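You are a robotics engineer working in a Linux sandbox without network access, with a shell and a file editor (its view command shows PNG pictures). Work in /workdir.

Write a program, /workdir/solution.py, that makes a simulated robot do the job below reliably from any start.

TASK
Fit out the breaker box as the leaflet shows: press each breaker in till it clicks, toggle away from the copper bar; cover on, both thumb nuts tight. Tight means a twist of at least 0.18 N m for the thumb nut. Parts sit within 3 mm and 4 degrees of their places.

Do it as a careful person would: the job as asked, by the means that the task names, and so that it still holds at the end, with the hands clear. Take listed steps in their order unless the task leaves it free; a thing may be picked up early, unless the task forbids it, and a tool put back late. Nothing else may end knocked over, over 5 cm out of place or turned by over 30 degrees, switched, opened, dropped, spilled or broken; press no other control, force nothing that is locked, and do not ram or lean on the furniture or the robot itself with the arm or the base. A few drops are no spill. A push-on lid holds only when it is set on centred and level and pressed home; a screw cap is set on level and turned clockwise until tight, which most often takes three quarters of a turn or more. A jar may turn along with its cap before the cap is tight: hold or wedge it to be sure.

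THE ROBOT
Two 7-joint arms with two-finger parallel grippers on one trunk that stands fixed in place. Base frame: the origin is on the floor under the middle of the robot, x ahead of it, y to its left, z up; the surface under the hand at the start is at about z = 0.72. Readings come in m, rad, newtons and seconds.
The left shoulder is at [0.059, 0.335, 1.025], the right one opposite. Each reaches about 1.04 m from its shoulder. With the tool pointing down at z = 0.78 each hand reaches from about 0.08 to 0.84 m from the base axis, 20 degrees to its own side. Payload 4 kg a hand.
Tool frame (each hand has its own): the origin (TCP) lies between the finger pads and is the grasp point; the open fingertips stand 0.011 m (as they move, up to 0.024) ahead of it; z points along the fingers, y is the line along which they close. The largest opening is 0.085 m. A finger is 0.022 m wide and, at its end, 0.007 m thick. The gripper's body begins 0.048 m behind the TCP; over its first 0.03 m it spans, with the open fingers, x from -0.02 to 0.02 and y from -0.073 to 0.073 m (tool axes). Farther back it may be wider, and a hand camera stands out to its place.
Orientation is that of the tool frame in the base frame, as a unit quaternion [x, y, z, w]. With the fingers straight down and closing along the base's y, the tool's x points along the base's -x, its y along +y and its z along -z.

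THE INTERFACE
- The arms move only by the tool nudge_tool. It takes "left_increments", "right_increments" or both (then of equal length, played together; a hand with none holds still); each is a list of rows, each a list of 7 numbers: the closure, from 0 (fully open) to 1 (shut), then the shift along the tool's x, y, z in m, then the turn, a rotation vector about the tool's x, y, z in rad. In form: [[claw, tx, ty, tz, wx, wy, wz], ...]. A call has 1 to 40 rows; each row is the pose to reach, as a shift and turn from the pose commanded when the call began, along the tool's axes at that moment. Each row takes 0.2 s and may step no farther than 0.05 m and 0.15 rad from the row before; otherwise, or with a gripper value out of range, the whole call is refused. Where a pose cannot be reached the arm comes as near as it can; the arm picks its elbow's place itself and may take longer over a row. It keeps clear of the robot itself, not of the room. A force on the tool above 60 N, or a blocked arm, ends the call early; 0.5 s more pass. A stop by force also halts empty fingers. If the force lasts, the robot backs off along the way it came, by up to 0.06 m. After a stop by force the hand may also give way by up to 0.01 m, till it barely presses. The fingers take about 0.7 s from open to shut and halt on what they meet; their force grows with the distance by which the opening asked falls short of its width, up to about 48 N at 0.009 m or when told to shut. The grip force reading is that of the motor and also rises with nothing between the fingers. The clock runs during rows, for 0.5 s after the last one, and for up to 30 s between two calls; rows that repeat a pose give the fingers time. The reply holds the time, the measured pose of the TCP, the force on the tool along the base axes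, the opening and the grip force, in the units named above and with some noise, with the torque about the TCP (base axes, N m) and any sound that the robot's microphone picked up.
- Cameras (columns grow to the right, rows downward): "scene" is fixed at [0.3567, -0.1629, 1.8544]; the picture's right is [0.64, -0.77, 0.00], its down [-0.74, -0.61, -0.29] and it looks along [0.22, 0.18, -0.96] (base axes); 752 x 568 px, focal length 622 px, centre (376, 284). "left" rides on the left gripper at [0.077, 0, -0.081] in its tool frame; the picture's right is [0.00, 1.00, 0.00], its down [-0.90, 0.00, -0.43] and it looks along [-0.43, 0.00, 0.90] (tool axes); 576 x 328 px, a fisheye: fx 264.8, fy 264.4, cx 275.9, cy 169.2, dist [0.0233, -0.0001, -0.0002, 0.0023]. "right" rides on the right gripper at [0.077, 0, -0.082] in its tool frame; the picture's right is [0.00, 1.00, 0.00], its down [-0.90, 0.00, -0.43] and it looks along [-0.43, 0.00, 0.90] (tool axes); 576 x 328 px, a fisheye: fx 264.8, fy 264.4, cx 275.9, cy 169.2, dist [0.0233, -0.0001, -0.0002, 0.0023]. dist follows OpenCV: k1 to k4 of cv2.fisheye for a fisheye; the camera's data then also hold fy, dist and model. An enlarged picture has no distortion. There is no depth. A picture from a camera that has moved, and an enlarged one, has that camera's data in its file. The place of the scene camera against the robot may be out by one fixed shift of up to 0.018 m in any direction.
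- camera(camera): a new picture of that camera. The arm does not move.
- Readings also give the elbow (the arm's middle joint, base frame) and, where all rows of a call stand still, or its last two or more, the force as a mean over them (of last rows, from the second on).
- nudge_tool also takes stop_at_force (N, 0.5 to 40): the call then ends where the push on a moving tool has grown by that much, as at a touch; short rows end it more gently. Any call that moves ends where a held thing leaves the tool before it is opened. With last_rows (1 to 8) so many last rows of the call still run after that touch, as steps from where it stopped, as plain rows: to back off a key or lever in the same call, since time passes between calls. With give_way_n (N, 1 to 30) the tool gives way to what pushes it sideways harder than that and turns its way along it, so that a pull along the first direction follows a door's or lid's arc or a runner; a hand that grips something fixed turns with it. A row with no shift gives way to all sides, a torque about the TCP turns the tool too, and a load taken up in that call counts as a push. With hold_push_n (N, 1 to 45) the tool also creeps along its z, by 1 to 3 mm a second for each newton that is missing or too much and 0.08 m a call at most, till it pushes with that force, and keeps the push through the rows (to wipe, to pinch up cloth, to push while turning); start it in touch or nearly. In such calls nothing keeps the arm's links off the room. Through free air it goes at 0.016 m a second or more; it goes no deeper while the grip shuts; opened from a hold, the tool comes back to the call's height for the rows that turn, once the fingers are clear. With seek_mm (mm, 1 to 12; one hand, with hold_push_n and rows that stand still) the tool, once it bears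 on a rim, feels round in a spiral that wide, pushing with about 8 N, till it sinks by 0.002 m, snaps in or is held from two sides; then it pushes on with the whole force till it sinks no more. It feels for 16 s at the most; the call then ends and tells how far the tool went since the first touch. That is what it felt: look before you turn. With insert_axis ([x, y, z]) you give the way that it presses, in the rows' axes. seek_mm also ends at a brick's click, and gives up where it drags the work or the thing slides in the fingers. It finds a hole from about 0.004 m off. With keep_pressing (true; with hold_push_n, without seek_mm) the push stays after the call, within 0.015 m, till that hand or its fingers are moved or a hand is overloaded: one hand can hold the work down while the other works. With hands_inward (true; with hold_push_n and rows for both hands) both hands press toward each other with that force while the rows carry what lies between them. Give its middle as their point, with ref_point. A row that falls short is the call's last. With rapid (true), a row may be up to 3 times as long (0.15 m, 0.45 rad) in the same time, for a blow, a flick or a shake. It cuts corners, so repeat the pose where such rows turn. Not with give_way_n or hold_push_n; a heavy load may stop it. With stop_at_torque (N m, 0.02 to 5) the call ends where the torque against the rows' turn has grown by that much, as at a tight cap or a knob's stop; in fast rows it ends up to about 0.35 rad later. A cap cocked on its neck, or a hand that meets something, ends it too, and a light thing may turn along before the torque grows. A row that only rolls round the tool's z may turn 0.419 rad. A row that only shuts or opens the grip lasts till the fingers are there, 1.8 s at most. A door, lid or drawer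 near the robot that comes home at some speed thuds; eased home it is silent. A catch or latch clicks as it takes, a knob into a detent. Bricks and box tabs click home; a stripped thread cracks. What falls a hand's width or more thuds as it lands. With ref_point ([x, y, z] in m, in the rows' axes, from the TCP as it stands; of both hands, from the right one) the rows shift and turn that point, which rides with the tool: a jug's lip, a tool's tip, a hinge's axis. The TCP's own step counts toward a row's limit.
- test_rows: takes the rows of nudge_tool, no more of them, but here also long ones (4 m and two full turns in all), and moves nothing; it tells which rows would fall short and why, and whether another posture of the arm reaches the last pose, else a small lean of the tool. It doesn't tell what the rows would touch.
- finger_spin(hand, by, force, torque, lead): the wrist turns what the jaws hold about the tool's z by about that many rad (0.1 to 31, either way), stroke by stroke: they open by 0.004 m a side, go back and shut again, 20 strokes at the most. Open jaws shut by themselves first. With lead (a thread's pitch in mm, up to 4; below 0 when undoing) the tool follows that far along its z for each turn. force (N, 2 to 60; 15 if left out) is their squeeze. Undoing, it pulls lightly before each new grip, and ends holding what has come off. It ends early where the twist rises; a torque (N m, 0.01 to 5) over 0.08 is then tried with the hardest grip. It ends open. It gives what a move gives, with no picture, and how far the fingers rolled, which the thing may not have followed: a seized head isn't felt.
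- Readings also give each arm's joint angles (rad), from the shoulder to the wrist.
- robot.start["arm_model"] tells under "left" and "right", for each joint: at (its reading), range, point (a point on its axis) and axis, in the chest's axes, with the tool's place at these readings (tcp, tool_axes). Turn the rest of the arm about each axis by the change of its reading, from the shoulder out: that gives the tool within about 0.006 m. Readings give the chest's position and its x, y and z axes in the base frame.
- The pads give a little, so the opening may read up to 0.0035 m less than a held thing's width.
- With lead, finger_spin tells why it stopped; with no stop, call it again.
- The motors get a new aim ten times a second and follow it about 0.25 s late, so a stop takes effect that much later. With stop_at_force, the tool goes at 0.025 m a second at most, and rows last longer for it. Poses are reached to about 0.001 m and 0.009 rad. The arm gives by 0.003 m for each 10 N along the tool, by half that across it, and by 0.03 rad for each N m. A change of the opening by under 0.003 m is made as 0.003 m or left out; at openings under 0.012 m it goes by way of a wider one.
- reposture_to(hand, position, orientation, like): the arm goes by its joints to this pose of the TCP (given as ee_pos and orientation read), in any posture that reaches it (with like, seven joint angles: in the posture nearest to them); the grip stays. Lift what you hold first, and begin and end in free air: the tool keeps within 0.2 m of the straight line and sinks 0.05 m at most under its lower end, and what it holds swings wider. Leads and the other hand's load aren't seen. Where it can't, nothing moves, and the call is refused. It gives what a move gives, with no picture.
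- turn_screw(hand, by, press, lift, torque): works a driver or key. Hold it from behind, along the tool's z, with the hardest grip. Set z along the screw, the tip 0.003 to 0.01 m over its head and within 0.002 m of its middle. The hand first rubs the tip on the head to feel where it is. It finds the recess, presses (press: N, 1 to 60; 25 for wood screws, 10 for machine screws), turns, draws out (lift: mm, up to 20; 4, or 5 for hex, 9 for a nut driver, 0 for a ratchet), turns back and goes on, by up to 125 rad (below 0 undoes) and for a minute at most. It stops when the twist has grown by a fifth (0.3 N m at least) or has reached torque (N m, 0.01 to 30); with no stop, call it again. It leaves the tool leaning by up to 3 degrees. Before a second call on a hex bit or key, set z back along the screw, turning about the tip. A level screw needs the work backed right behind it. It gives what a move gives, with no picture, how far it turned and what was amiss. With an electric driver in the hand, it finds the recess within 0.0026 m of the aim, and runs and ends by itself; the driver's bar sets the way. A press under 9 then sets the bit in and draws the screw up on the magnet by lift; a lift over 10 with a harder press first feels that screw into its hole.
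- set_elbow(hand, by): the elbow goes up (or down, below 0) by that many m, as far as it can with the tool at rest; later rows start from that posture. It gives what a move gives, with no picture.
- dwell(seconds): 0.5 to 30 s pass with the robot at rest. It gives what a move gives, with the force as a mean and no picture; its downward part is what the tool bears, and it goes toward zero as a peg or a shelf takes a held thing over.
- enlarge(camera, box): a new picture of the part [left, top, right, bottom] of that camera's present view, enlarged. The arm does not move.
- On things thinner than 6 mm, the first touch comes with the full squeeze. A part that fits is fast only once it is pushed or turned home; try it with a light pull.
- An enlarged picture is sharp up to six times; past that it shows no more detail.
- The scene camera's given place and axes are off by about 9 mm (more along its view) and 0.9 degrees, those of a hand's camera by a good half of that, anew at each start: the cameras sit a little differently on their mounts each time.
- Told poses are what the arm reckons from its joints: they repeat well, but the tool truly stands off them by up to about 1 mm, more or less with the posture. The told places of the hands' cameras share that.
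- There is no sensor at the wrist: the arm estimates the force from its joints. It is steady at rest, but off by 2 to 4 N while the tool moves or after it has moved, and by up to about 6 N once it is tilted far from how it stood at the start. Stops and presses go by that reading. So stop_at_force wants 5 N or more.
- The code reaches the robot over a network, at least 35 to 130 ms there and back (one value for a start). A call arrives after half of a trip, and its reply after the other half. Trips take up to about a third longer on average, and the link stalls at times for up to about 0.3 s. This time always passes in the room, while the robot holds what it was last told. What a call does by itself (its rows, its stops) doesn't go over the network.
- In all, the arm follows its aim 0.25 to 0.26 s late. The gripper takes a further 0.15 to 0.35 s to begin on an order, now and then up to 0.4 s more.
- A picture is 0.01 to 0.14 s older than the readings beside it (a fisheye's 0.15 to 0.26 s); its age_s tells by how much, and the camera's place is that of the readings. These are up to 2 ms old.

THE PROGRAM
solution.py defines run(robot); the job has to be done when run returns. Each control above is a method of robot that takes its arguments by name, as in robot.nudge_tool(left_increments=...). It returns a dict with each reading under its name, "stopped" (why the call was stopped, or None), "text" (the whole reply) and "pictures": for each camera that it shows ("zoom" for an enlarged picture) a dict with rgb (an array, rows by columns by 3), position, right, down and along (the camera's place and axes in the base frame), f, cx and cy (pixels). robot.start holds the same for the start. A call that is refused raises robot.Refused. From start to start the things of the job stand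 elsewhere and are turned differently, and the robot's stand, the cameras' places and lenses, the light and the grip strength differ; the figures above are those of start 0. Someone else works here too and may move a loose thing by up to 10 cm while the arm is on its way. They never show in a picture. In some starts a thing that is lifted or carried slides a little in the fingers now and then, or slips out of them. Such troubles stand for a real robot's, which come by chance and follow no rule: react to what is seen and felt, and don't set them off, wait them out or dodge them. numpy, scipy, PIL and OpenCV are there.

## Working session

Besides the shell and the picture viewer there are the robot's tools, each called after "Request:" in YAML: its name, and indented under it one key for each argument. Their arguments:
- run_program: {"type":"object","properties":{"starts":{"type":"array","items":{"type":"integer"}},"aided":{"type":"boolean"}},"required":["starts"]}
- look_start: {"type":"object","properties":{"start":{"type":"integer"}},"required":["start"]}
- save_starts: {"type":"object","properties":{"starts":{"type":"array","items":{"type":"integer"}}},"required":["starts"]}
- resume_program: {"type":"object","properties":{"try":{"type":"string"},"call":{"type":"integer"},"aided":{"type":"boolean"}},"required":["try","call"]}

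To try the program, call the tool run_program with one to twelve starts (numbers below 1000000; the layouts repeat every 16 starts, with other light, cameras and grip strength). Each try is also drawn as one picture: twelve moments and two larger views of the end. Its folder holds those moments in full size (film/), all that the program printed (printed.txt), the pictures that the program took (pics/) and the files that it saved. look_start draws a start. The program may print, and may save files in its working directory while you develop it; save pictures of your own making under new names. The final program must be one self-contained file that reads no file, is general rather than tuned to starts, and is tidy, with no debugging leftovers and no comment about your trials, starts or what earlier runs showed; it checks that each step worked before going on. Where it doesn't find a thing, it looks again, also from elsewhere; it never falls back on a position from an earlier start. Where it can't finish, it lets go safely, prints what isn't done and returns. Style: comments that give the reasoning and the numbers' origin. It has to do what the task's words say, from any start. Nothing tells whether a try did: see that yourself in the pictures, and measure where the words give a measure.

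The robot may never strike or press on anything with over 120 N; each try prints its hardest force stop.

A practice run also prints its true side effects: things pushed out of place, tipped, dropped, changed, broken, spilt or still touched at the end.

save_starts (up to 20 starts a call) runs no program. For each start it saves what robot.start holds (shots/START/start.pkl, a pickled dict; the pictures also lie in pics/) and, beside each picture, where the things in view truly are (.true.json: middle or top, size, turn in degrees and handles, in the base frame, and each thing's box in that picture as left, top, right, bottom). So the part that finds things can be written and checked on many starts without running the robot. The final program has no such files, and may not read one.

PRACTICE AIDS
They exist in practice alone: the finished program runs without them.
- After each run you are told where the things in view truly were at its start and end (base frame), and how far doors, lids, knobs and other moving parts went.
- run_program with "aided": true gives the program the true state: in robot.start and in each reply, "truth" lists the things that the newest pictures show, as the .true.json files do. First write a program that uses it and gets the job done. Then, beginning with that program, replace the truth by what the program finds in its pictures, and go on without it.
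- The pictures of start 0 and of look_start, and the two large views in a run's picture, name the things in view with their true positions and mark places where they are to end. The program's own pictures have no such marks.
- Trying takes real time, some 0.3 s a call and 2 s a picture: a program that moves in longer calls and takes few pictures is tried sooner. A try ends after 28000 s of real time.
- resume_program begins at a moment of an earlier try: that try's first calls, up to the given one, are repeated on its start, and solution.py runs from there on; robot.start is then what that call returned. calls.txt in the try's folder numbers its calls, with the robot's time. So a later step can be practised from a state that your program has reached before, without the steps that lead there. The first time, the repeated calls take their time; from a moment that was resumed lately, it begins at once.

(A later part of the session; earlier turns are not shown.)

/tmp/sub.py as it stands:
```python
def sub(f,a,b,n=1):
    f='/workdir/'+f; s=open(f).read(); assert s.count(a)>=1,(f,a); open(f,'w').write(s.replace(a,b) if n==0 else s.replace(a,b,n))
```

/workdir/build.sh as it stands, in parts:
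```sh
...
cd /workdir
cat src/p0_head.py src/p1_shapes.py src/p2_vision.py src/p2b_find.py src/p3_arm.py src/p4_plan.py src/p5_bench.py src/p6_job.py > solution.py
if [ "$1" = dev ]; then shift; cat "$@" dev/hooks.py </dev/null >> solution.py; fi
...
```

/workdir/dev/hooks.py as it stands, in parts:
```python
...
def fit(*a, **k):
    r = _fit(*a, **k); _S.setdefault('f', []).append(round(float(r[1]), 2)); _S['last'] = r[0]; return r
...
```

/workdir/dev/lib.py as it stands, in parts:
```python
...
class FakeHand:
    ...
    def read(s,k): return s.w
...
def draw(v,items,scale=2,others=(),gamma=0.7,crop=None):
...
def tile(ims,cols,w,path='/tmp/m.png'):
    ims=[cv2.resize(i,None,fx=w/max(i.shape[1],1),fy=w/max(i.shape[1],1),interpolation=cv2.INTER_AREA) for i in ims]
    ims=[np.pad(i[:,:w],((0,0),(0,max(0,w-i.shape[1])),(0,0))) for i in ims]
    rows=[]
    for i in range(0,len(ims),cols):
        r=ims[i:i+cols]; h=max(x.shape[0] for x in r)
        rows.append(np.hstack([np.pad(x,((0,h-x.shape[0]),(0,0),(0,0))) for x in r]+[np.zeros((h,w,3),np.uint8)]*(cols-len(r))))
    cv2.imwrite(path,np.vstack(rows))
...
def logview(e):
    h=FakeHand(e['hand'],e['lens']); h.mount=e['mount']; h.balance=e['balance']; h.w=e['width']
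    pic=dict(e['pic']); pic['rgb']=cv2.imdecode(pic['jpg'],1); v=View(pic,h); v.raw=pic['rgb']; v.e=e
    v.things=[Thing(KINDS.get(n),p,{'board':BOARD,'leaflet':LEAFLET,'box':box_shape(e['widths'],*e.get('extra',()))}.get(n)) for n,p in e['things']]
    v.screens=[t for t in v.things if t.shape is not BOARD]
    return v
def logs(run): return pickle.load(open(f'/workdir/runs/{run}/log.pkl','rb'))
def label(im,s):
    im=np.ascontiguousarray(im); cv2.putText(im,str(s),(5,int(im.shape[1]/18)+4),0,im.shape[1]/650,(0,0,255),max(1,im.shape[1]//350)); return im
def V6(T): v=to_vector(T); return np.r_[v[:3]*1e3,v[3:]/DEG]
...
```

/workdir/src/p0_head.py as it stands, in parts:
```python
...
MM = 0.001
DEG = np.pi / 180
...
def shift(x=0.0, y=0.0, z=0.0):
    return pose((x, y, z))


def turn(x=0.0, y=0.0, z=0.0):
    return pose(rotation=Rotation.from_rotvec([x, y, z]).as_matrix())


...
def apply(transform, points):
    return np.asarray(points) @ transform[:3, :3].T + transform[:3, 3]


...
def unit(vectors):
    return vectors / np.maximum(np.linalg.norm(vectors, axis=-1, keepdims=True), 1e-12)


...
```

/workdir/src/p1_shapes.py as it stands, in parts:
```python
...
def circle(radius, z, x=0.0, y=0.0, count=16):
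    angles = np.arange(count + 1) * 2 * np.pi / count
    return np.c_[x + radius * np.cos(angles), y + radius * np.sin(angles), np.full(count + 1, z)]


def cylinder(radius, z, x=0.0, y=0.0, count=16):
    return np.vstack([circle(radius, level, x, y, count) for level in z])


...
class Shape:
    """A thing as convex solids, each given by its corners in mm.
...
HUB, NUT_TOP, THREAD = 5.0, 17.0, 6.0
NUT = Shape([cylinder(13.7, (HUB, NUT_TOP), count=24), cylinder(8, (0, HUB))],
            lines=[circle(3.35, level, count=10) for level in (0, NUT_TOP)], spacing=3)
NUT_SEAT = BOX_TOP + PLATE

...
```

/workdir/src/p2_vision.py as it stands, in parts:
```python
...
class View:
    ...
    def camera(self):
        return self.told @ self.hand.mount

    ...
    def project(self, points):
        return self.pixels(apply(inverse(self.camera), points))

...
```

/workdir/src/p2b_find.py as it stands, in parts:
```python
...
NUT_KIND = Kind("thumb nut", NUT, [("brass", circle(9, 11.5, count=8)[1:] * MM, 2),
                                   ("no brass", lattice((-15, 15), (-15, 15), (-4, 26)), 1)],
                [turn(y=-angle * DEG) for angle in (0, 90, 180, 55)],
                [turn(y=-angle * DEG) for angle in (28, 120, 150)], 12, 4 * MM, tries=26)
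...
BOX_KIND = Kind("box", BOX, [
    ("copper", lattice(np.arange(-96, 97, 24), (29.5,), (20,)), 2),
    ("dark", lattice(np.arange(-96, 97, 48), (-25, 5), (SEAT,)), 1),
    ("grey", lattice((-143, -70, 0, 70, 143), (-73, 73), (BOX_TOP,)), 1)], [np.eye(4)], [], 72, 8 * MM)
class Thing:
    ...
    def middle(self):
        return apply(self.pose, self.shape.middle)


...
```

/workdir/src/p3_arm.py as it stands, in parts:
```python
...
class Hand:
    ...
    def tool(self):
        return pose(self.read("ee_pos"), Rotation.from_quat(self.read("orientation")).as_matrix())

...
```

```bash
cd /workdir && cat runs/018_start17/log.txt | cut -c1-200 | tail -n +22 | grep -v "nudge_ l {'stop_at_force': [0-9]*} p .* w [0-9.]* *$"
```

```text
 1177.9 #559 pic 6 l check_hold g
 1177.9  hold True 0.96 0.96 1 [ 0.5 -0.1  1.8  0.  -0.6 -0. ]
 1177.9 SET_ASIDE 9.8
 1182.2 #560 nudge_ l {} p [ 387.  -138.8  783.1] F [1.2 1.2 2.9] w 0.0  row 18 (left hand): the held thing left the tool
 1183.3 TROUBLE in mind_load ('the thumb nut slipped in the left hand',) [ 385.1 -138.6  761.1]
 1183.3 FREE_HANDS 9.9
 1189.6 TAKE_STOCK 9.9
 1192.5 #565 pic 7 l look_at look_round
 1195.1 #567 pic 8 l look_at look_round
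 1195.1  box False 0 0 0 [ 0.  0.  0. -0.]
 1195.1  confirm thumb nut True 0.94 48 [0.95, 0.95] [-1.2 -0.3 -0.2 -1.   5.4  0. ]
 1195.1 STOCK  [('thu', [733, -76, 741], 0), ('thu', [436, -113, 724], 0)] missing []
 1195.1 SNAP 567 the left thumb nut
 1195.1 START_NUT 11.4
 1195.1 PICK left thumb nut [ 435.8 -112.9  723.5] tilt 0 width 26 final True fwd [ 0.  0. -1.] tooltilt 0
 1201.9 #569 pic 9 l pick g
 1201.9  confirm thumb nut True 0.93 64 [0.94, 0.93] [-0.2  0.4  0.4  0.   0.  -0.5]
 1211.6 #575 pic 10 l check_hold g
 1211.6  hold True 0.91 0.91 1 [-0.1  0.   0.1  0.   0.2 -0. ]
 1216.0 #577 pic 11 l aim g
 1216.0  hold True 0.9 0.9 1 [-0.2 -0.   0.5  0.  -0.3  0. ]
 1216.0  box True 0.84 0.84 5 [0.9 0.2 0.  0.3]
 1216.0 SNAP 577 fetched
 1217.3  lower -> 0.3 in box [-130.5    0.1   95.3   -0.1    0.1    0.1]
 1217.3 #579 pic 12 l aim g
 1217.3  hold True 0.9 0.9 1 [-0.2  0.   0.5  0.  -0.6  0. ]
 1217.3  box True 0.79 0.79 5 [-0.9 -0.1  0.  -0. ]
 1218.8  lower -> -0.1 in box [-129.7   -0.3   81.9   -0.1   -0.2    0.1]
 1220.1  lower -> 0.3 in box [-129.8   -0.7   71.3   -0.1   -0.2    0.1]
 1221.9 #582 nudge_ l {'hold_push_n': 6} p [596.4 208.5 831.5] F [-0.3  1.6  2. ] w 26.9  
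 1225.7 #583 nudge_ l {'hold_push_n': 6} p [596.3 209.2 828. ] F [0.5 2.8 3.4] w 26.9  
 1227.9 #584 nudge_ l {'hold_push_n': 1} p [596.  209.1 828. ] F [1.5 3.9 0.4] w 26.9  
 1229.3  FAST False
 1234.4  lower -> -0.3 in box [-129.4    0.6   94.7   -0.1   -0.3   -0.3]
 1234.4 #588 pic 13 l aim g
 1234.4  hold True 0.91 0.91 1 [ 0.   0.   0.3  0.  -1.1  0. ]
 1234.4  box True 0.81 0.81 5 [-0.1  0.   0.  -0. ]
 1235.9  lower -> -0.1 in box [-128.8   -0.7   81.9   -0.1   -0.2    0.2]
 1237.2  lower -> 1.4 in box [-128.1   -0.6   72.4   -0.1   -0.2    0.2]
 1239.0 #591 nudge_ l {'hold_push_n': 6} p [596.2 206.5 836.4] F [-1.3  2.3  5.5] w 26.9  
 1242.8 #592 nudge_ l {'hold_push_n': 6} p [595.9 209.1 827.8] F [-1.8  5.   5.8] w 26.9  
 1245.0 #593 nudge_ l {'hold_push_n': 1} p [596.  209.2 828.8] F [0.4 7.1 0. ] w 26.9  
 1246.4  FAST False
 1251.5  lower -> 0.2 in box [-128.3   -0.1   95.2    0.3   -0.3   -0.2]
 1251.5 #597 pic 14 l aim g
 1251.5  hold True 0.91 0.91 1 [ 0.1  0.   0.3  0.  -1.4  0. ]
 1251.5  box True 0.83 0.83 5 [0.1 0.5 0.  0.1]
 1253.0  lower -> 0.7 in box [-132.2   -0.9   82.7   -0.1   -0.3    0.1]
 1254.3  lower -> 1.0 in box [-132.    -0.4   72.    -0.1   -0.3    0.1]
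 1256.1 #600 nudge_ l {'hold_push_n': 6} p [596.6 210.3 836.1] F [0.4 1.3 5.7] w 26.9  
 1259.9 #601 nudge_ l {'hold_push_n': 6} p [596.  210.3 827.6] F [-1.5 -1.2  2.9] w 26.9  
 1262.1 #602 nudge_ l {'hold_push_n': 1} p [596.1 210.2 828.5] F [-0.7  1.1  1.1] w 26.9  
 1263.5  FAST False
 1268.7  lower -> 0.1 in box [-130.3    0.6   95.1    0.1   -0.1   -0.3]
 1268.7 #606 pic 15 l aim g
 1268.7  hold True 0.88 0.88 1 [ 0.4  0.   0.1  0.  -2.   0. ]
 1268.7  box True 0.82 0.82 5 [-0.1 -1.1  0.  -0.2]
 1270.3  lower -> 0.6 in box [-130.7    1.9   82.6   -0.    -0.    -0. ]
 1271.5  lower -> 0.8 in box [-130.3    1.6   71.8   -0.1   -0.1   -0. ]
 1273.3 #609 nudge_ l {'hold_push_n': 6} p [597.8 208.2 835.3] F [-3.6 -0.2  6.8] w 26.9  
 1277.1 #610 nudge_ l {'hold_push_n': 6} p [596.3 209.9 827.5] F [-5.6  0.1  4.5] w 26.9  
 1279.3 #611 nudge_ l {'hold_push_n': 1} p [596.4 209.9 827.5] F [-4.3 -0.1  1.1] w 26.9  
 1280.7  FAST False
 1285.8  lower -> 0.2 in box [-129.5    1.1   95.2    0.2   -0.1    0.3]
 1285.8 #615 pic 16 l aim g
 1285.8  hold True 0.92 0.92 1 [ 0.3  0.   0.1  0.  -2.2  0. ]
 1285.8  box True 0.85 0.85 5 [0.6 0.5 0.  0. ]
 1287.4  lower -> 0.1 in box [-130.4   -2.    82.1    0.1   -0.3    0.1]
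 1288.6  lower -> 1.2 in box [-130.4   -2.3   72.2    0.1   -0.3    0.1]
 1290.4 #618 nudge_ l {'hold_push_n': 6} p [594.3 207.9 836. ] F [-1.9  1.6  6.2] w 26.9  
 1294.2 #619 nudge_ l {'hold_push_n': 6} p [595.3 209.8 827.5] F [1.  3.7 4.9] w 26.9  
 1296.5 #620 nudge_ l {'hold_push_n': 1} p [595.3 209.8 827.6] F [2.5 3.2 0.3] w 26.9  
 1297.8  FAST False
 1299.1 TROUBLE in start_nut ('the thumb nut does not take the thread',) [595.2 208.1 821.3]
 1299.1 FREE_HANDS 16.6
 1303.0 #624 pic 17 l check_hold g
 1303.0  hold True 0.89 0.89 1 [ 0.6 -0.  -0.3  0.  -2.1  0. ]
 1303.0 SET_ASIDE 16.7
 1307.7 #625 nudge_ l {} p [412.2 -41.1 802.5] F [0.1 2.1 1.9] w 0.0  row 19 (left hand): the held thing left the tool
 1308.9 TROUBLE in mind_load ('the thumb nut slipped in the left hand',) [411.8 -41.1 779.6]
 1308.9 FREE_HANDS 16.8
 1314.4 TAKE_STOCK 16.8
 1316.3 #629 pic 18 l look_at look_round
 1326.7 #633 pic 19 l look_at look_round
 1326.7  box True 0.63 0.67 5 [-1.8  2.9 -0.  -0.8]
 1326.7  confirm thumb nut True 0.94 59 [0.94, 0.94] [-0.6  0.2  1.4 -1.2  3.   0.1]
 1326.7 STOCK  [('thu', [733, -76, 741], 0), ('thu', [418, -28, 727], 0)] missing []
 1326.7 SNAP 633 the left thumb nut
 1326.7 START_NUT 18.7
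 1326.7 PICK left thumb nut [417.8 -27.7 727. ] tilt 0 width 26 final True fwd [ 0.  0. -1.] tooltilt 0
 1341.3 #636 pic 20 l pick g
 1341.3  confirm thumb nut True 0.96 42 [0.91, 0.8] [ 0.8  0.2 -2.3  0.7 -0.   0.1]
 1351.4 #642 pic 21 l check_hold g
 1351.4  hold True 0.92 0.92 1 [-0.8 -0.   3.2  0.   3.8 -0. ]
 1356.0 #645 pic 22 l aim g
 1356.0  hold True 0.89 0.89 1 [-0.2 -0.   4.8  0.  -0.8 -0. ]
 1356.0  box True 0.8 0.8 5 [ 0.4 -4.5  0.   0.6]
 1356.0 SET_ASIDE 23.3
 1361.2 #647 pic 23 l check_hold g
 1361.2  hold True 0.92 0.92 1 [-0.1 -0.   5.   0.  -0.9 -0. ]
 1363.2  lower -> -0.4 in box [  42.5 -208.1  -13.9   -0.1   -0.4 -134.2]
 1366.6 PICK left thumb nut [384.6  39.5 728.4] tilt 0 width 26 final True fwd [ 0.  0. -1.] tooltilt 0
 1372.8 #652 pic 24 l pick g
 1372.8  confirm thumb nut True 0.95 62 [0.95, 0.77] [ 0.7  0.8 -3.6  0.5 -0.1 -0. ]
 1382.3 #658 pic 25 l check_hold g
 1382.3  hold True 0.9 0.9 1 [-1.4 -0.   0.6  0.   4.2 -0. ]
 1382.3 SET_ASIDE 27.8
 1386.2 #660 pic 26 l check_hold g
 1386.2  hold True 0.92 0.92 1 [-0.4 -0.   1.7  0.   0.   0. ]
 1387.5 #662 pic 27 l check_hold g
 1387.5  hold True 0.91 0.91 1 [-0.5 -0.1  1.9  0.  -0.3  0. ]
 1389.5  lower -> -0.0 in box [ 102.  -207.6  -13.5    0.2    0.     0.6]
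 1393.1 PICK left thumb nut [384.5 -20.5 728.4] tilt 0 width 26 final True fwd [ 0.  0. -1.] tooltilt 0
 1403.7 #668 pic 28 l pick g
 1403.7  confirm thumb nut True 0.93 61 [0.91, 0.71] [ 0.1 -0.8 -3.2 -0.3 -0.6 -0. ]
 1413.8 #674 pic 29 l check_hold g
 1413.8  hold True 0.91 0.91 1 [-0.8 -0.   1.6  0.  -0.4 -0. ]
 1417.5 #676 pic 30 l aim g
 1417.5  hold True 0.89 0.89 1 [-1.2 -0.   2.1 -0.  -0.7 -0. ]
 1417.5  box True 0.94 0.94 5 [-0.7  0.7  0.   0.2]
 1417.5 SNAP 676 fetched
 1420.0  lower -> 0.1 in box [-130.6    1.5   95.1    0.2    0.2   55.7]
 1420.0 #678 pic 31 l aim g
 1420.0  hold True 0.9 0.9 1 [-1.   0.   2.2  0.  -1.4  0. ]
 1420.0  box True 0.91 0.91 5 [ 0.1 -0.6  0.  -0.2]
 1421.5  lower -> 0.4 in box [-130.3    0.3   82.4    0.2    0.1   55.9]
 1422.7  lower -> 0.1 in box [-130.7    0.4   71.1    0.2    0.1   55.9]
 1424.5 #681 nudge_ l {'hold_push_n': 6} p [596.3 209.5 830.3] F [1.2 0.8 1.9] w 26.9  
 1428.5 #682 nudge_ l {'hold_push_n': 6} p [595.9 210.  829.5] F [0.3 1.  6. ] w 26.9  
 1430.8 #683 nudge_ l {'hold_push_n': 1} p [595.9 209.9 829.6] F [ 2.7 -0.1  0.9] w 26.9  
 1432.2  FAST False
 1437.2  lower -> 0.0 in box [-130.2   -1.    95.    -0.2    0.    55.8]
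 1437.2 #687 pic 32 l aim g
 1437.2  hold True 0.9 0.9 1 [-0.8  0.   2.1  0.  -2.2  0. ]
 1437.2  box True 0.92 0.92 5 [ 0.  -0.3  0.  -0. ]
 1438.8  lower -> 0.2 in box [-129.6    1.1   82.2    0.1    0.4   55.7]
 1440.0  lower -> 1.2 in box [-129.2    1.7   72.2    0.1    0.4   55.7]
 1441.8 #690 nudge_ l {'hold_push_n': 6} p [597.5 208.1 838.1] F [0.  1.1 5.4] w 26.9  
 1445.7 #691 nudge_ l {'hold_push_n': 6} p [596.7 209.3 829.6] F [0.2 5.1 6.9] w 26.4  
 1447.8 #692 nudge_ l {'hold_push_n': 1} p [596.6 209.2 832.1] F [1.6 4.2 0.2] w 26.4  
 1449.2  FAST False
 1454.3  lower -> -0.1 in box [-128.7   -1.    94.9   -0.1   -0.    55.7]
 1454.3 #696 pic 33 l aim g
 1454.3  hold True 0.89 0.89 1 [-0.4  0.   1.9  0.  -3.   0. ]
 1454.3  box True 0.94 0.94 5 [0.  0.3 0.  0. ]
 1455.9  lower -> 0.6 in box [-133.3    1.    82.6    0.2    0.4   55.5]
 1457.2  lower -> 1.6 in box [-133.5    0.8   72.6    0.2    0.4   55.5]
 1459.0 #699 nudge_ l {'hold_push_n': 6} p [596.8 212.7 838.2] F [-0.6  2.3  6.2] w 26.4  
 1462.8 #700 nudge_ l {'hold_push_n': 6} p [596.8 213.3 838.1] F [1.4 2.6 4.9] w 26.4  
 1465.0 #701 nudge_ l {'hold_push_n': 1} p [596.3 213.  838.1] F [0.  1.3 1.8] w 26.4  
 1466.4  FAST False
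 1471.5  lower -> 0.3 in box [-130.     0.1   95.3   -0.1   -0.1   55.3]
 1471.5 #705 pic 34 l aim g
 1471.5  hold True 0.89 0.89 1 [-0.4  0.   1.7  0.  -2.9  0. ]
 1471.5  box True 0.93 0.93 5 [-0.1  0.1  0.  -0. ]
 1473.0  lower -> -1.2 in box [-131.8    2.1   80.8    0.3    0.1   55.8]
 1474.3  lower -> 1.7 in box [-131.2    3.    72.7    0.3   -0.    55.7]
 1476.1 #708 nudge_ l {'hold_push_n': 6} p [598.9 210.7 838.1] F [0.  0.8 4.6] w 26.4  
 1479.9 #709 nudge_ l {'hold_push_n': 6} p [597.6 210.  829.5] F [-3.4 -2.   6. ] w 26.4  
 1482.1 #710 nudge_ l {'hold_push_n': 1} p [597.4 210.2 830.1] F [-1.5 -2.1  1. ] w 26.4  
 1483.5  FAST False
 1488.6  lower -> 1.3 in box [-130.6    0.4   96.3    0.3    0.4   55.6]
 1488.6 #714 pic 35 l aim g
 1488.6  hold True 0.87 0.87 1 [-0.4 -0.   1.8  0.  -3.3  0. ]
 1488.6  box True 0.93 0.93 5 [ 0.1 -0.2  0.   0. ]
 1490.2  lower -> 0.1 in box [-130.8   -1.    82.1    0.1    0.    55.5]
 1491.4  lower -> 1.2 in box [-130.9   -0.6   72.2    0.1   -0.1   55.5]
 1493.2 #717 nudge_ l {'hold_push_n': 6} p [595.5 210.3 837.2] F [ 1.6 -1.3  5.6] w 26.4  
 1497.0 #718 nudge_ l {'hold_push_n': 6} p [596.3 210.2 829.5] F [ 2.2 -0.3  5.7] w 26.4  
 1499.2 #719 nudge_ l {'hold_push_n': 1} p [596.2 210.1 829.7] F [ 3.7 -0.8  0.7] w 26.4  
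 1500.6  FAST False
 1501.9 TROUBLE in start_nut ('the thumb nut does not take the thread',) [594.5 210.1 821.6]
 1501.9 FREE_HANDS 33.4
 1505.7 #723 pic 36 l check_hold g
 1505.7  hold True 0.9 0.9 1 [-0.5 -0.   1.6  0.  -3.5  0. ]
 1505.7 SET_ASIDE 33.5
 1509.9 #725 pic 37 l check_hold g
 1509.9  hold True 0.9 0.9 1 [-0.6 -0.1  1.6  0.  -3.1  0. ]
 1511.9  lower -> -0.0 in box [ 222.7 -207.1  -13.5   -0.1    0.4  -44.3]
 1515.3 TAKE_STOCK 33.6
 1519.7 #730 pic 38 l look_at look_round
 1522.2 #732 pic 39 l look_at look_round
 1522.2  box True 0.87 0.87 5 [ 0.  -0.1  0.   0.1]
 1522.2 STOCK  [('thu', [733, -76, 741], 0), ('thu', [384, -141, 728], 0)] missing []
 1522.2 SNAP 732 the left thumb nut
 1522.2 START_NUT 34.2
 1522.2 PICK left thumb nut [ 384.2 -140.5  728.4] tilt 0 width 26 final True fwd [ 0.  0. -1.] tooltilt 0
 1530.8 #734 pic 40 l pick g
 1530.8  confirm thumb nut True 0.91 64 [0.91, 0.76] [ 1.2 -0.1 -3.4 -0.  -0.2  0. ]
 1540.4 #740 pic 41 l check_hold g
 1540.4  hold True 0.92 0.92 1 [-0.5 -0.1  1.6 -0.   0.4  0. ]
 1544.9 #742 pic 42 l aim g
 1544.9  hold True 0.9 0.9 1 [-0.3 -0.1  1.9 -0.  -0.8  0. ]
 1544.9  box True 0.94 0.94 5 [-0.2  0.4  0.   0.1]
 1544.9 SNAP 742 fetched
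 1547.0  lower -> 0.6 in box [-130.9    1.    95.6    0.3   -0.    32. ]
 1547.0 #744 pic 43 l aim g
 1547.0  hold True 0.9 0.9 1 [-0.6 -0.   2.1  0.  -0.5  0. ]
 1547.0  box True 0.93 0.93 5 [ 0.4 -0.1  0.  -0.2]
 1548.6  lower -> -0.2 in box [-131.5    0.9   81.8    0.3    0.4   32.2]
 1549.8  lower -> 0.5 in box [-131.1    0.9   71.5    0.2    0.3   32.1]
 1551.6 #747 nudge_ l {'hold_push_n': 6} p [596.7 210.  829.8] F [1.7 1.8 2.1] w 26.9  
 1555.4 #748 nudge_ l {'hold_push_n': 6} p [597.  210.1 829.5] F [0.4 1.2 5. ] w 26.9  
 1557.6 #749 nudge_ l {'hold_push_n': 1} p [596.5 210.1 831.3] F [1.1 2.1 1. ] w 26.9  
 1559.0  FAST False
 1564.1  lower -> 0.3 in box [-130.5    0.    95.3    0.    -0.2   31.8]
 1564.1 #753 pic 44 l aim g
 1564.1  hold True 0.9 0.9 1 [-0.5 -0.   1.9  0.  -1.   0. ]
 1564.1  box True 0.92 0.92 5 [ 0.1 -0.3  0.  -0.1]
 1565.7  lower -> -0.2 in box [-129.     0.7   81.8   -0.1    0.4   31.8]
 1566.9  lower -> 1.3 in box [-129.1    1.1   72.3    0.1    0.4   31.8]
 1568.7 #756 nudge_ l {'hold_push_n': 6} p [596.9 208.  837.9] F [1.7 0.1 4.3] w 26.9  
 1572.5 #757 nudge_ l {'hold_push_n': 6} p [595.4 209.1 837.9] F [0.  0.4 4.5] w 26.9  
 1574.8 #758 nudge_ l {'hold_push_n': 1} p [595.6 208.7 839.8] F [-0.2  0.4  0.4] w 26.9  
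 1576.2  FAST False
 1581.2  lower -> -0.2 in box [-130.1    0.2   94.8   -0.     0.1   31.7]
 1581.2 #762 pic 45 l aim g
 1581.2  hold True 0.9 0.9 1 [-0.3 -0.   1.8  0.  -1.5  0. ]
 1581.2  box True 0.94 0.94 5 [-0.6 -0.   0.   0.1]
 1582.8  lower -> 0.1 in box [-132.1    0.8   82.1    0.     0.2   32. ]
 1584.3  lower -> 1.3 in box [-132.4    0.7   72.3    0.2    0.2   32. ]
 1586.1 #765 nudge_ l {'hold_push_n': 6} p [596.2 212.1 837.8] F [-0.4  0.7  5.2] w 26.9  
 1589.9 #766 nudge_ l {'hold_push_n': 6} p [597.1 210.2 829.3] F [ 2.4 -1.6  3.4] w 26.9  
 1592.1 #767 nudge_ l {'hold_push_n': 1} p [597.  210.2 829.3] F [ 3.2 -2.   0.9] w 26.9  
 1593.5  FAST False
 1598.6  lower -> 0.8 in box [-132.4   -1.2   95.8    0.     0.4   32.1]
 1598.6 #771 pic 46 l aim g
 1598.6  hold True 0.9 0.9 1 [-0.2 -0.   1.6  0.1 -1.6  0. ]
 1598.6  box True 0.94 0.94 5 [ 0.4 -0.1  0.  -0. ]
 1600.2  lower -> -0.3 in box [-131.1    3.1   81.7   -0.1    0.4   32.2]
 1601.4  lower -> 1.5 in box [-130.9    3.3   72.5    0.     0.3   32.2]
 1603.2 #774 nudge_ l {'hold_push_n': 6} p [598.8 210.2 837.9] F [1.3 1.7 4.6] w 26.9  
 1607.0 #775 nudge_ l {'hold_push_n': 6} p [597.4 210.3 829.3] F [-2.   0.   0.4] w 26.9  
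 1609.2 #776 nudge_ l {'hold_push_n': 1} p [597.5 210.3 829.3] F [-2.3  0.3  0.5] w 26.9  
 1610.7  FAST False
 1615.7  lower -> -0.2 in box [-130.4    0.2   94.8   -0.1    0.2   32.2]
 1615.7 #780 pic 47 l aim g
 1615.7  hold True 0.9 0.9 1 [-0.2 -0.   1.7  0.1 -1.8  0. ]
 1615.7  box True 0.92 0.92 5 [-0.  -0.1  0.  -0. ]
 1617.3  lower -> -1.2 in box [-131.    -0.8   80.8   -0.     0.    32.2]
 1618.5  lower -> 1.3 in box [-130.8   -0.9   72.3    0.1   -0.1   32.2]
 1620.3 #783 nudge_ l {'hold_push_n': 6} p [595.6 210.5 833.7] F [ 2.3 -0.2  1.4] w 26.9  
 1624.2 #784 nudge_ l {'hold_push_n': 6} p [596.4 210.  829.1] F [3.8 1.5 4.1] w 26.4  
 1626.4 #785 nudge_ l {'hold_push_n': 1} p [596.3 209.9 829.1] F [5.  0.9 0.7] w 26.4  
 1627.8  FAST False
 1629.0 TROUBLE in start_nut ('the thumb nut does not take the thread',) [594.3 210.7 820.5]
 1629.0 FREE_HANDS 39.9
 1632.8 #789 pic 48 l check_hold g
 1632.8  hold True 0.9 0.9 1 [-0.1 -0.1  1.4  0.1 -1.7  0. ]
 1632.8 SET_ASIDE 40.0
 1639.5 #792 pic 49 l check_hold g
 1639.5  hold True 0.89 0.89 1 [-0.1 -0.1  1.3  0.1 -1.6  0. ]
 1641.5  lower -> -0.1 in box [ 162.8 -208.   -13.6   -0.3   -0.4   90.5]
 1644.9 TAKE_STOCK 40.1
 1649.9 #798 pic 50 l look_at look_round
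 1654.0 #801 pic 51 l look_at look_round
 1654.0  box True 0.84 0.84 5 [0.4 0.3 0.  0.1]
 1654.0  confirm thumb nut True 0.99 122 [1.0, 0.99] [ 0.7 -0.2 -0.2 -0.  -0.  -0. ]
 1654.0  confirm thumb nut True 0.44 77 [0.77, 0.66] [ -3.4   3.3  14.1  -0.5 162.7  29.9]
 1654.0 STOCK  [('thu', [732, -75, 740], 0), ('thu', [383, -74, 726], 155)] missing []
 1654.0 SNAP 801 the left thumb nut
 1654.0 START_NUT 42.0
 1654.0 PICK left thumb nut [731.8 -75.4 740.4] tilt 0 width 26 final False fwd [-0.3 -0.  -0.9] tooltilt 20
 1663.2 #803 pic 52 l pick g
 1663.2  confirm thumb nut True 0.94 63 [0.97, 0.96] [-1.4 -2.9  0.   0.  -0.  -0. ]
 1673.4 #809 pic 53 l check_hold g
 1673.4  hold True 0.98 0.98 1 [-0.3 -0.  -0.4  0.  -0.1  0. ]
 1673.4 SET_ASIDE 46.3
 1681.3 #812 pic 54 l check_hold g
 1681.3  hold True 0.97 0.97 1 [ 0.2 -0.  -0.7  0.  -0.9  0. ]
 1683.3  lower -> 2.1 in box [ 102.7 -208.   -11.4    0.3   -0.2   90.4]
 1686.9 PICK left thumb nut [384.5 -20.5 728.4] tilt 0 width 26 final True fwd [ 0.  0. -1.] tooltilt 0
 1694.2 #817 pic 55 l pick g
 1694.2  confirm thumb nut True 0.99 82 [0.99, 0.99] [ 0.3  0.7  0.1  0.  -0.   0.4]
 1704.0 #823 pic 56 l check_hold g
 1704.0  hold True 1.0 1.0 1 [ 0.3 -0.1  0.  -0.   0.5  0. ]
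 1707.8 #825 pic 57 l aim g
 1707.8  hold True 1.0 1.0 1 [ 0.2 -0.   0.2  0.   0.3  0. ]
 1707.8  box True 0.87 0.87 5 [ 0.3 -0.3  0.   0.1]
 1707.8 SNAP 825 fetched
 1709.2  lower -> 0.4 in box [-131.3    0.5   95.4    0.     0.5    0.1]
 1709.2 #827 pic 58 l aim g
 1709.2  hold True 1.0 1.0 1 [ 0.2 -0.   0.2  0.   0.2  0. ]
 1709.2  box True 0.89 0.89 5 [-0.1  0.5  0.   0. ]
 1710.8  lower -> -0.1 in box [-130.8    0.3   81.9   -0.3    0.     0.5]
 1712.1 #829 nudge_ l {'stop_at_force': 6} p [595.3 210.  839.1] F [0.3 2.1 2.7] w 26.4  row 2 (left hand): TOUCH
 1712.1  lower -> 4.2 in box [-130.8   -0.2   75.2   -0.3    0.     0.5]
 1713.9 #830 nudge_ l {'hold_push_n': 6} p [595.3 210.  839.1] F [-0.1  2.3  4.7] w 26.4  
 1717.7 #831 nudge_ l {'hold_push_n': 6} p [597.2 210.5 838.5] F [ 1.6 -0.8  4.3] w 26.4  
 1719.9 #832 nudge_ l {'hold_push_n': 1} p [597.2 210.5 838.5] F [ 2.9 -0.3  0.2] w 26.0  
 1722.5  FAST True
 1729.1 #838 pic 59 l look_at look_round
 1732.4 #840 pic 60 l look_at look_round
 1732.4  box True 0.92 0.92 5 [-0.5 -0.5 -0.   0. ]
 1732.4  ON STUD [1.0, 1.0, 1.0] [ 0.3  0.3  5.3 -0.   0.  -0. ]
 1732.4 END cpu 52.247315368
```

```bash
cd /workdir && cat > /tmp/t11.py <<'E'
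exec(open('/workdir/dev/lib.py').read())
L=logs('018_start17'); ims=[]
for i in (7,8,9,10,18,19,50,51):
    v=logview(L[i]); t=[x for x in L[i]['truth'] if 'thumb' in x['name']]
    t=min(t,key=lambda x:x['centre'][0]); print(i,t['centre'],t['tilt'])
    p=(v.project(np.array([t['centre']]))[0]); r=v.focal[0]*0.03/np.linalg.norm(v.camera[:3,3]-t['centre'])
    a=np.maximum(p-r,0).astype(int); b=(p+r).astype(int)
    ims.append(label(cv2.resize(v.raw[a[1]:b[1],a[0]:b[0],::-1],(300,300),interpolation=cv2.INTER_CUBIC),i))
tile(ims,4,280)
E
python3 /tmp/t11.py
```

```text
Traceback (most recent call last):
  File "/tmp/t11.py", line 5, in <module>
    t=min(t,key=lambda x:x['centre'][0]); print(i,t['centre'],t['tilt'])
ValueError: min() iterable argument is empty
```

View /tmp/m.png

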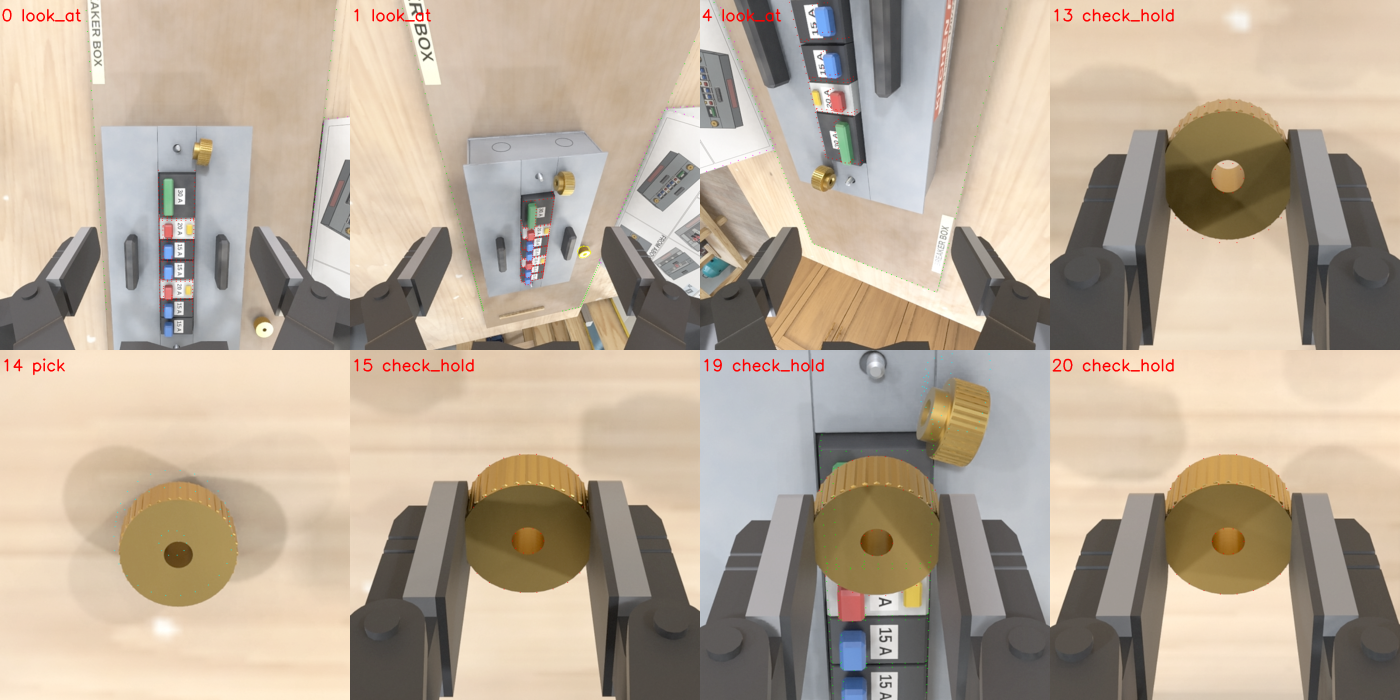

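```bash
cd /workdir && cat > /tmp/t11.py <<'E'
exec(open('/workdir/dev/lib.py').read())
L=logs('018_start17'); ims=[]
for i,c in ((7,(.436,-.113,.728)),(8,(.436,-.113,.728)),(9,(.436,-.113,.728)),(10,None),(18,(.418,-.028,.728)),(19,(.418,-.028,.728)),(20,(.418,-.028,.728)),(51,(.383,-.08,.728))):
    v=logview(L[i]); c=np.array(c) if c else apply(v.tool@L[i]['hold'],NUT.middle)
    p=(v.project(c[None])[0]); r=v.focal[0]*0.026/np.linalg.norm(v.camera[:3,3]-c)
    a=np.maximum(p-r,0).astype(int); b=(p+r).astype(int)
    ims.append(label(cv2.resize(v.raw[a[1]:b[1],a[0]:b[0],::-1],(300,300),interpolation=cv2.INTER_CUBIC),f'{i} {2*r:.0f}px'))
tile(ims,4,260)
E
python3 /tmp/t11.py
```

```text
(no output)
```

View /tmp/m.png

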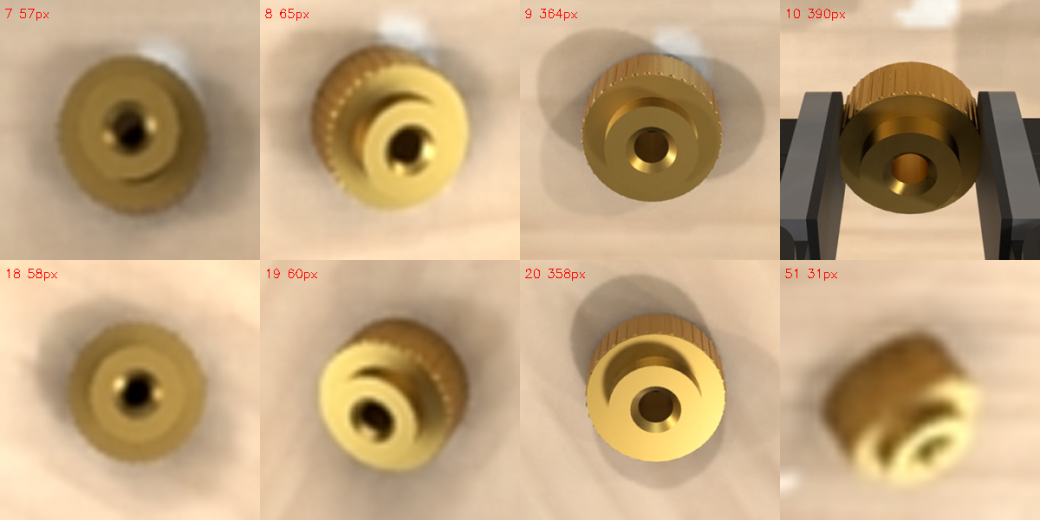

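```bash
cd /workdir && cat > /tmp/t12.py <<'E'
exec(open('/workdir/dev/lib.py').read())
HUB_END=Shape(plain=[cylinder(8,(0.1,HUB))],lines=[circle(8,0,count=20),circle(4.9,0,count=12)],spacing=2.5)
OVER=shift(z=(HUB+NUT_TOP)*MM)@turn(x=np.pi)
SLIGHT = [3 * MM] * 3 + [4 * DEG] * 3
for run in ('011_start17','015_start17','016_start17','017_start17','018_start17'):
    L=logs(run); o=[]
    for i,e in enumerate(L):
        who=e['who'][-2]
        if who=='pick' or (who=='check_hold' and e['load']=='thumb nut') or (who=='tighten'):
            v=logview(e)
            if who=='pick':
                t=min(v.things,key=lambda t:np.linalg.norm(v.project(t.middle[None])[0]-v.size/2)+1e4*(np.linalg.norm(t.middle-v.camera[:3,3])>.2)+1e4*(t.kind is BOX_KIND or t.kind is None))
                if t.kind is not NUT_KIND: continue
                P=t.pose
            elif who=='tighten': continue
            else: P=v.tool@e['hold']
            P,s=fit(NUT,P,[v],SLIGHT,(5,4,3,2,1.5,1,1))
            c=P[:3,2]@unit(v.camera[:3,3]-apply(P,NUT.middle)); H=P if c<0 else P@OVER
            Q,h=fit(HUB_END,H,[v],[0.5*MM]*3+[0.1*DEG]*3,(1.5,1,1))
            o.append(f"{i}{who[0]}:{s:.2f}/{h:.2f}")
    print(run,*o)
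E
python3 /tmp/t12.py
```

```text
011_start17 108p:0.97/0.18 109c:0.75/0.29 110c:0.76/0.23 111p:0.96/0.07 114p:0.96/0.07 115c:1.00/0.15 118p:0.97/0.00 119c:0.99/0.09 120c:0.98/0.09 121p:0.97/0.07 122c:1.00/0.14
015_start17 5p:0.98/0.18 6c:0.75/0.23 7c:0.88/0.23 8p:0.96/0.07 11p:0.96/0.07 12c:1.00/0.14 26p:0.97/0.00 27c:0.99/0.08 28c:0.99/0.09 29p:0.97/0.07 30c:1.00/0.15
016_start17 13p:0.97/0.00 14c:0.99/0.08 15c:0.98/0.08 16p:0.97/0.07 17c:1.00/0.15
017_start17 11p:0.97/0.00 12c:0.98/0.09 13c:0.99/0.11 14p:0.97/0.07 15c:1.00/0.14 19c:1.00/0.06 20c:1.00/0.02 21p:0.96/0.07 22c:1.00/0.15
018_start17 5p:0.92/0.35 6c:0.89/0.27 9p:0.93/0.17 10c:0.90/0.16 17c:0.89/0.20 20p:0.96/0.19 21c:0.93/0.27 23c:0.93/0.21 24p:0.95/0.19 25c:0.91/0.26 26c:0.92/0.20 27c:0.91/0.17 28p:0.93/0.16 29c:0.90/0.20 36c:0.90/0.16 37c:0.90/0.21 40p:0.91/0.14 41c:0.92/0.20 48c:0.90/0.19 49c:0.88/0.18 52p:0.94/0.00 53c:0.98/0.13 54c:0.97/0.12 55p:0.11/0.38 56c:1.00/0.14
```

```bash
cd /workdir && cat > /tmp/t13.py <<'E'
exec(open('/workdir/dev/lib.py').read())
HUB_END=Shape(plain=[cylinder(8,(0.1,HUB))],lines=[circle(8,0,count=20),circle(4.9,0,count=12)],spacing=1.5)
OVER=shift(z=(HUB+NUT_TOP)*MM)@turn(x=np.pi)
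SLIGHT = [3 * MM] * 3 + [4 * DEG] * 3
L=logs('018_start17'); ims=[]
for i in (9,10,20,24):
    e=L[i]; v=logview(e)
    P=v.tool@e['hold'] if e['load'] else min((t for t in v.things if t.kind is NUT_KIND),key=lambda t:t.middle[0]).pose
    P,s=fit(NUT,P,[v],SLIGHT,(5,4,3,2,1.5,1,1))
    print(V6(P))
    ims.append(label(draw(v,[(NUT,P),(HUB_END,P@OVER)],scale=2,crop=30),i))
tile(ims,4,330)
E
python3 /tmp/t13.py
```

```text
[ 435.94 -113.23  715.42   -0.3    -0.11  179.69]
[ 436.04 -113.49  750.5    -0.54   -0.36  179.73]
[ 417.    -27.89  716.21   -0.06   -1.04 -179.93]
[383.95  38.66 716.31   0.19   0.86 179.98]
```

View /tmp/m.png

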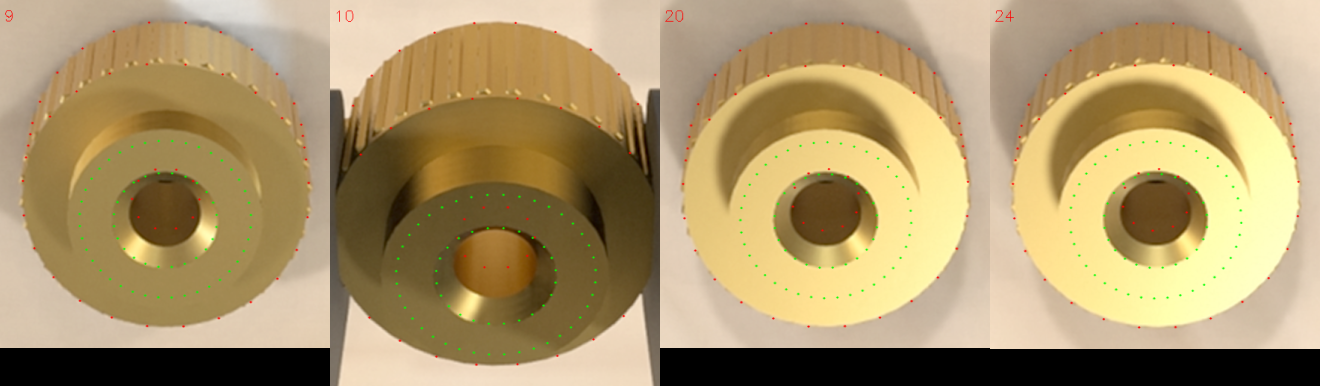

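```bash
cd /workdir && sed -i 's/cylinder(8,(0.1,HUB))/cylinder(9,(0.1,HUB))/; s/circle(8,0,count=20)/circle(9,0,count=24)/; s/circle(4.9,0,count=12)/circle(5,0,count=16)/' /tmp/t12.py && python3 - <<'E'
exec(open('/tmp/sub.py').read())
sub('src/p1_shapes.py','''NUT = Shape([cylinder(13.7, (HUB, NUT_TOP), count=24), cylinder(8, (0, HUB))],
            lines=[circle(3.35, level, count=10) for level in (0, NUT_TOP)], spacing=3)
''','''NUT = Shape([cylinder(13.7, (HUB, NUT_TOP), count=24), cylinder(9, (0, HUB))],
            lines=[circle(5, 0, count=10), circle(3.35, NUT_TOP, count=10)], spacing=3)
''')
E
python3 /tmp/t12.py
```

```text
011_start17 108p:0.97/0.27 109c:0.96/0.30 110c:0.97/0.21 111p:0.96/0.05 114p:0.96/0.05 115c:1.00/0.28 118p:0.97/0.00 119c:0.99/0.16 120c:0.98/0.08 121p:0.97/0.05 122c:1.00/0.28
015_start17 5p:0.98/0.27 6c:0.96/0.21 7c:0.98/0.21 8p:0.96/0.05 11p:0.96/0.05 12c:1.00/0.28 26p:0.97/0.00 27c:0.99/0.18 28c:0.99/0.08 29p:0.97/0.05 30c:1.00/0.28
016_start17 13p:0.97/0.00 14c:0.99/0.15 15c:0.98/0.07 16p:0.97/0.05 17c:1.00/0.28
017_start17 11p:0.97/0.00 12c:0.98/0.16 13c:0.99/0.07 14p:0.97/0.05 15c:1.00/0.29 19c:1.00/0.29 20c:1.00/0.28 21p:0.96/0.05 22c:1.00/0.28
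018_start17 5p:0.99/0.21 6c:0.99/0.18 9p:0.93/0.46 10c:0.90/0.70 17c:0.89/0.61 20p:0.96/0.38 21c:0.93/0.53 23c:0.93/0.71 24p:0.95/0.38 25c:0.91/0.61 26c:0.92/0.69 27c:0.91/0.70 28p:0.93/0.38 29c:0.90/0.54 36c:0.90/0.65 37c:0.90/0.68 40p:0.91/0.38 41c:0.92/0.77 48c:0.90/0.61 49c:0.88/0.60 52p:0.94/0.00 53c:0.98/0.12 54c:0.97/0.07 55p:0.20/0.49 56c:1.00/0.37
```

```bash
cd /workdir && python3 - <<'E'
s=open('/tmp/t12.py').read()
s=s.replace("OVER=","""TINY=[0.3*MM]*3+[0.1*DEG]*3
mk=lambda *l: Shape(plain=[cylinder(1,(8,9))],lines=l,spacing=1.5)
RIM,SINK,BORE=Shape([cylinder(9,(0,HUB),count=24)],plain=[cylinder(13,(HUB,NUT_TOP))],spacing=1.5),mk(circle(5,0)),mk(circle(3.35,NUT_TOP))
OVER=""",1)
s=s.replace("""o.append(f"{i}{who[0]}:{s:.2f}/{h:.2f}")""","""o.append(f"{i}{who[0]}:"+"/".join(f"{fit(S,X,[v],TINY,(1,1))[1]*100:.0f}" for S,X in ((RIM,H),(SINK,H),(BORE,H@OVER))))""")
s=s.replace("or (who=='check_hold' and e['load']=='thumb nut')","or (who=='check_hold' and e['load']=='thumb nut' and i%2)")
open('/tmp/t14.py','w').write(s)
E
python3 /tmp/t14.py
```

```text
011_start17 108p:45/11/100 109c:16/44/100 111p:0/25/100 114p:0/25/100 115c:48/5/100 118p:0/0/100 119c:6/35/100 121p:0/25/100
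015_start17 5p:45/11/100 7c:10/50/100 8p:0/25/100 11p:0/25/100 26p:0/0/100 27c:8/36/100 29p:0/25/100
016_start17 13p:0/0/100 15c:4/19/100 16p:0/25/100 17c:48/5/100
017_start17 11p:0/0/100 13c:2/25/100 14p:0/25/100 15c:48/5/100 19c:52/12/100 21p:0/25/100
018_start17 5p:23/19/100 9p:48/81/61 17c:67/98/26 20p:39/92/67 21c:62/94/49 23c:72/97/23 24p:42/98/67 25c:69/97/29 27c:79/80/27 28p:38/87/67 29c:68/100/25 37c:67/96/36 40p:39/75/67 41c:72/100/30 49c:67/82/32 52p:0/0/100 53c:7/29/100 55p:92/0/0
```

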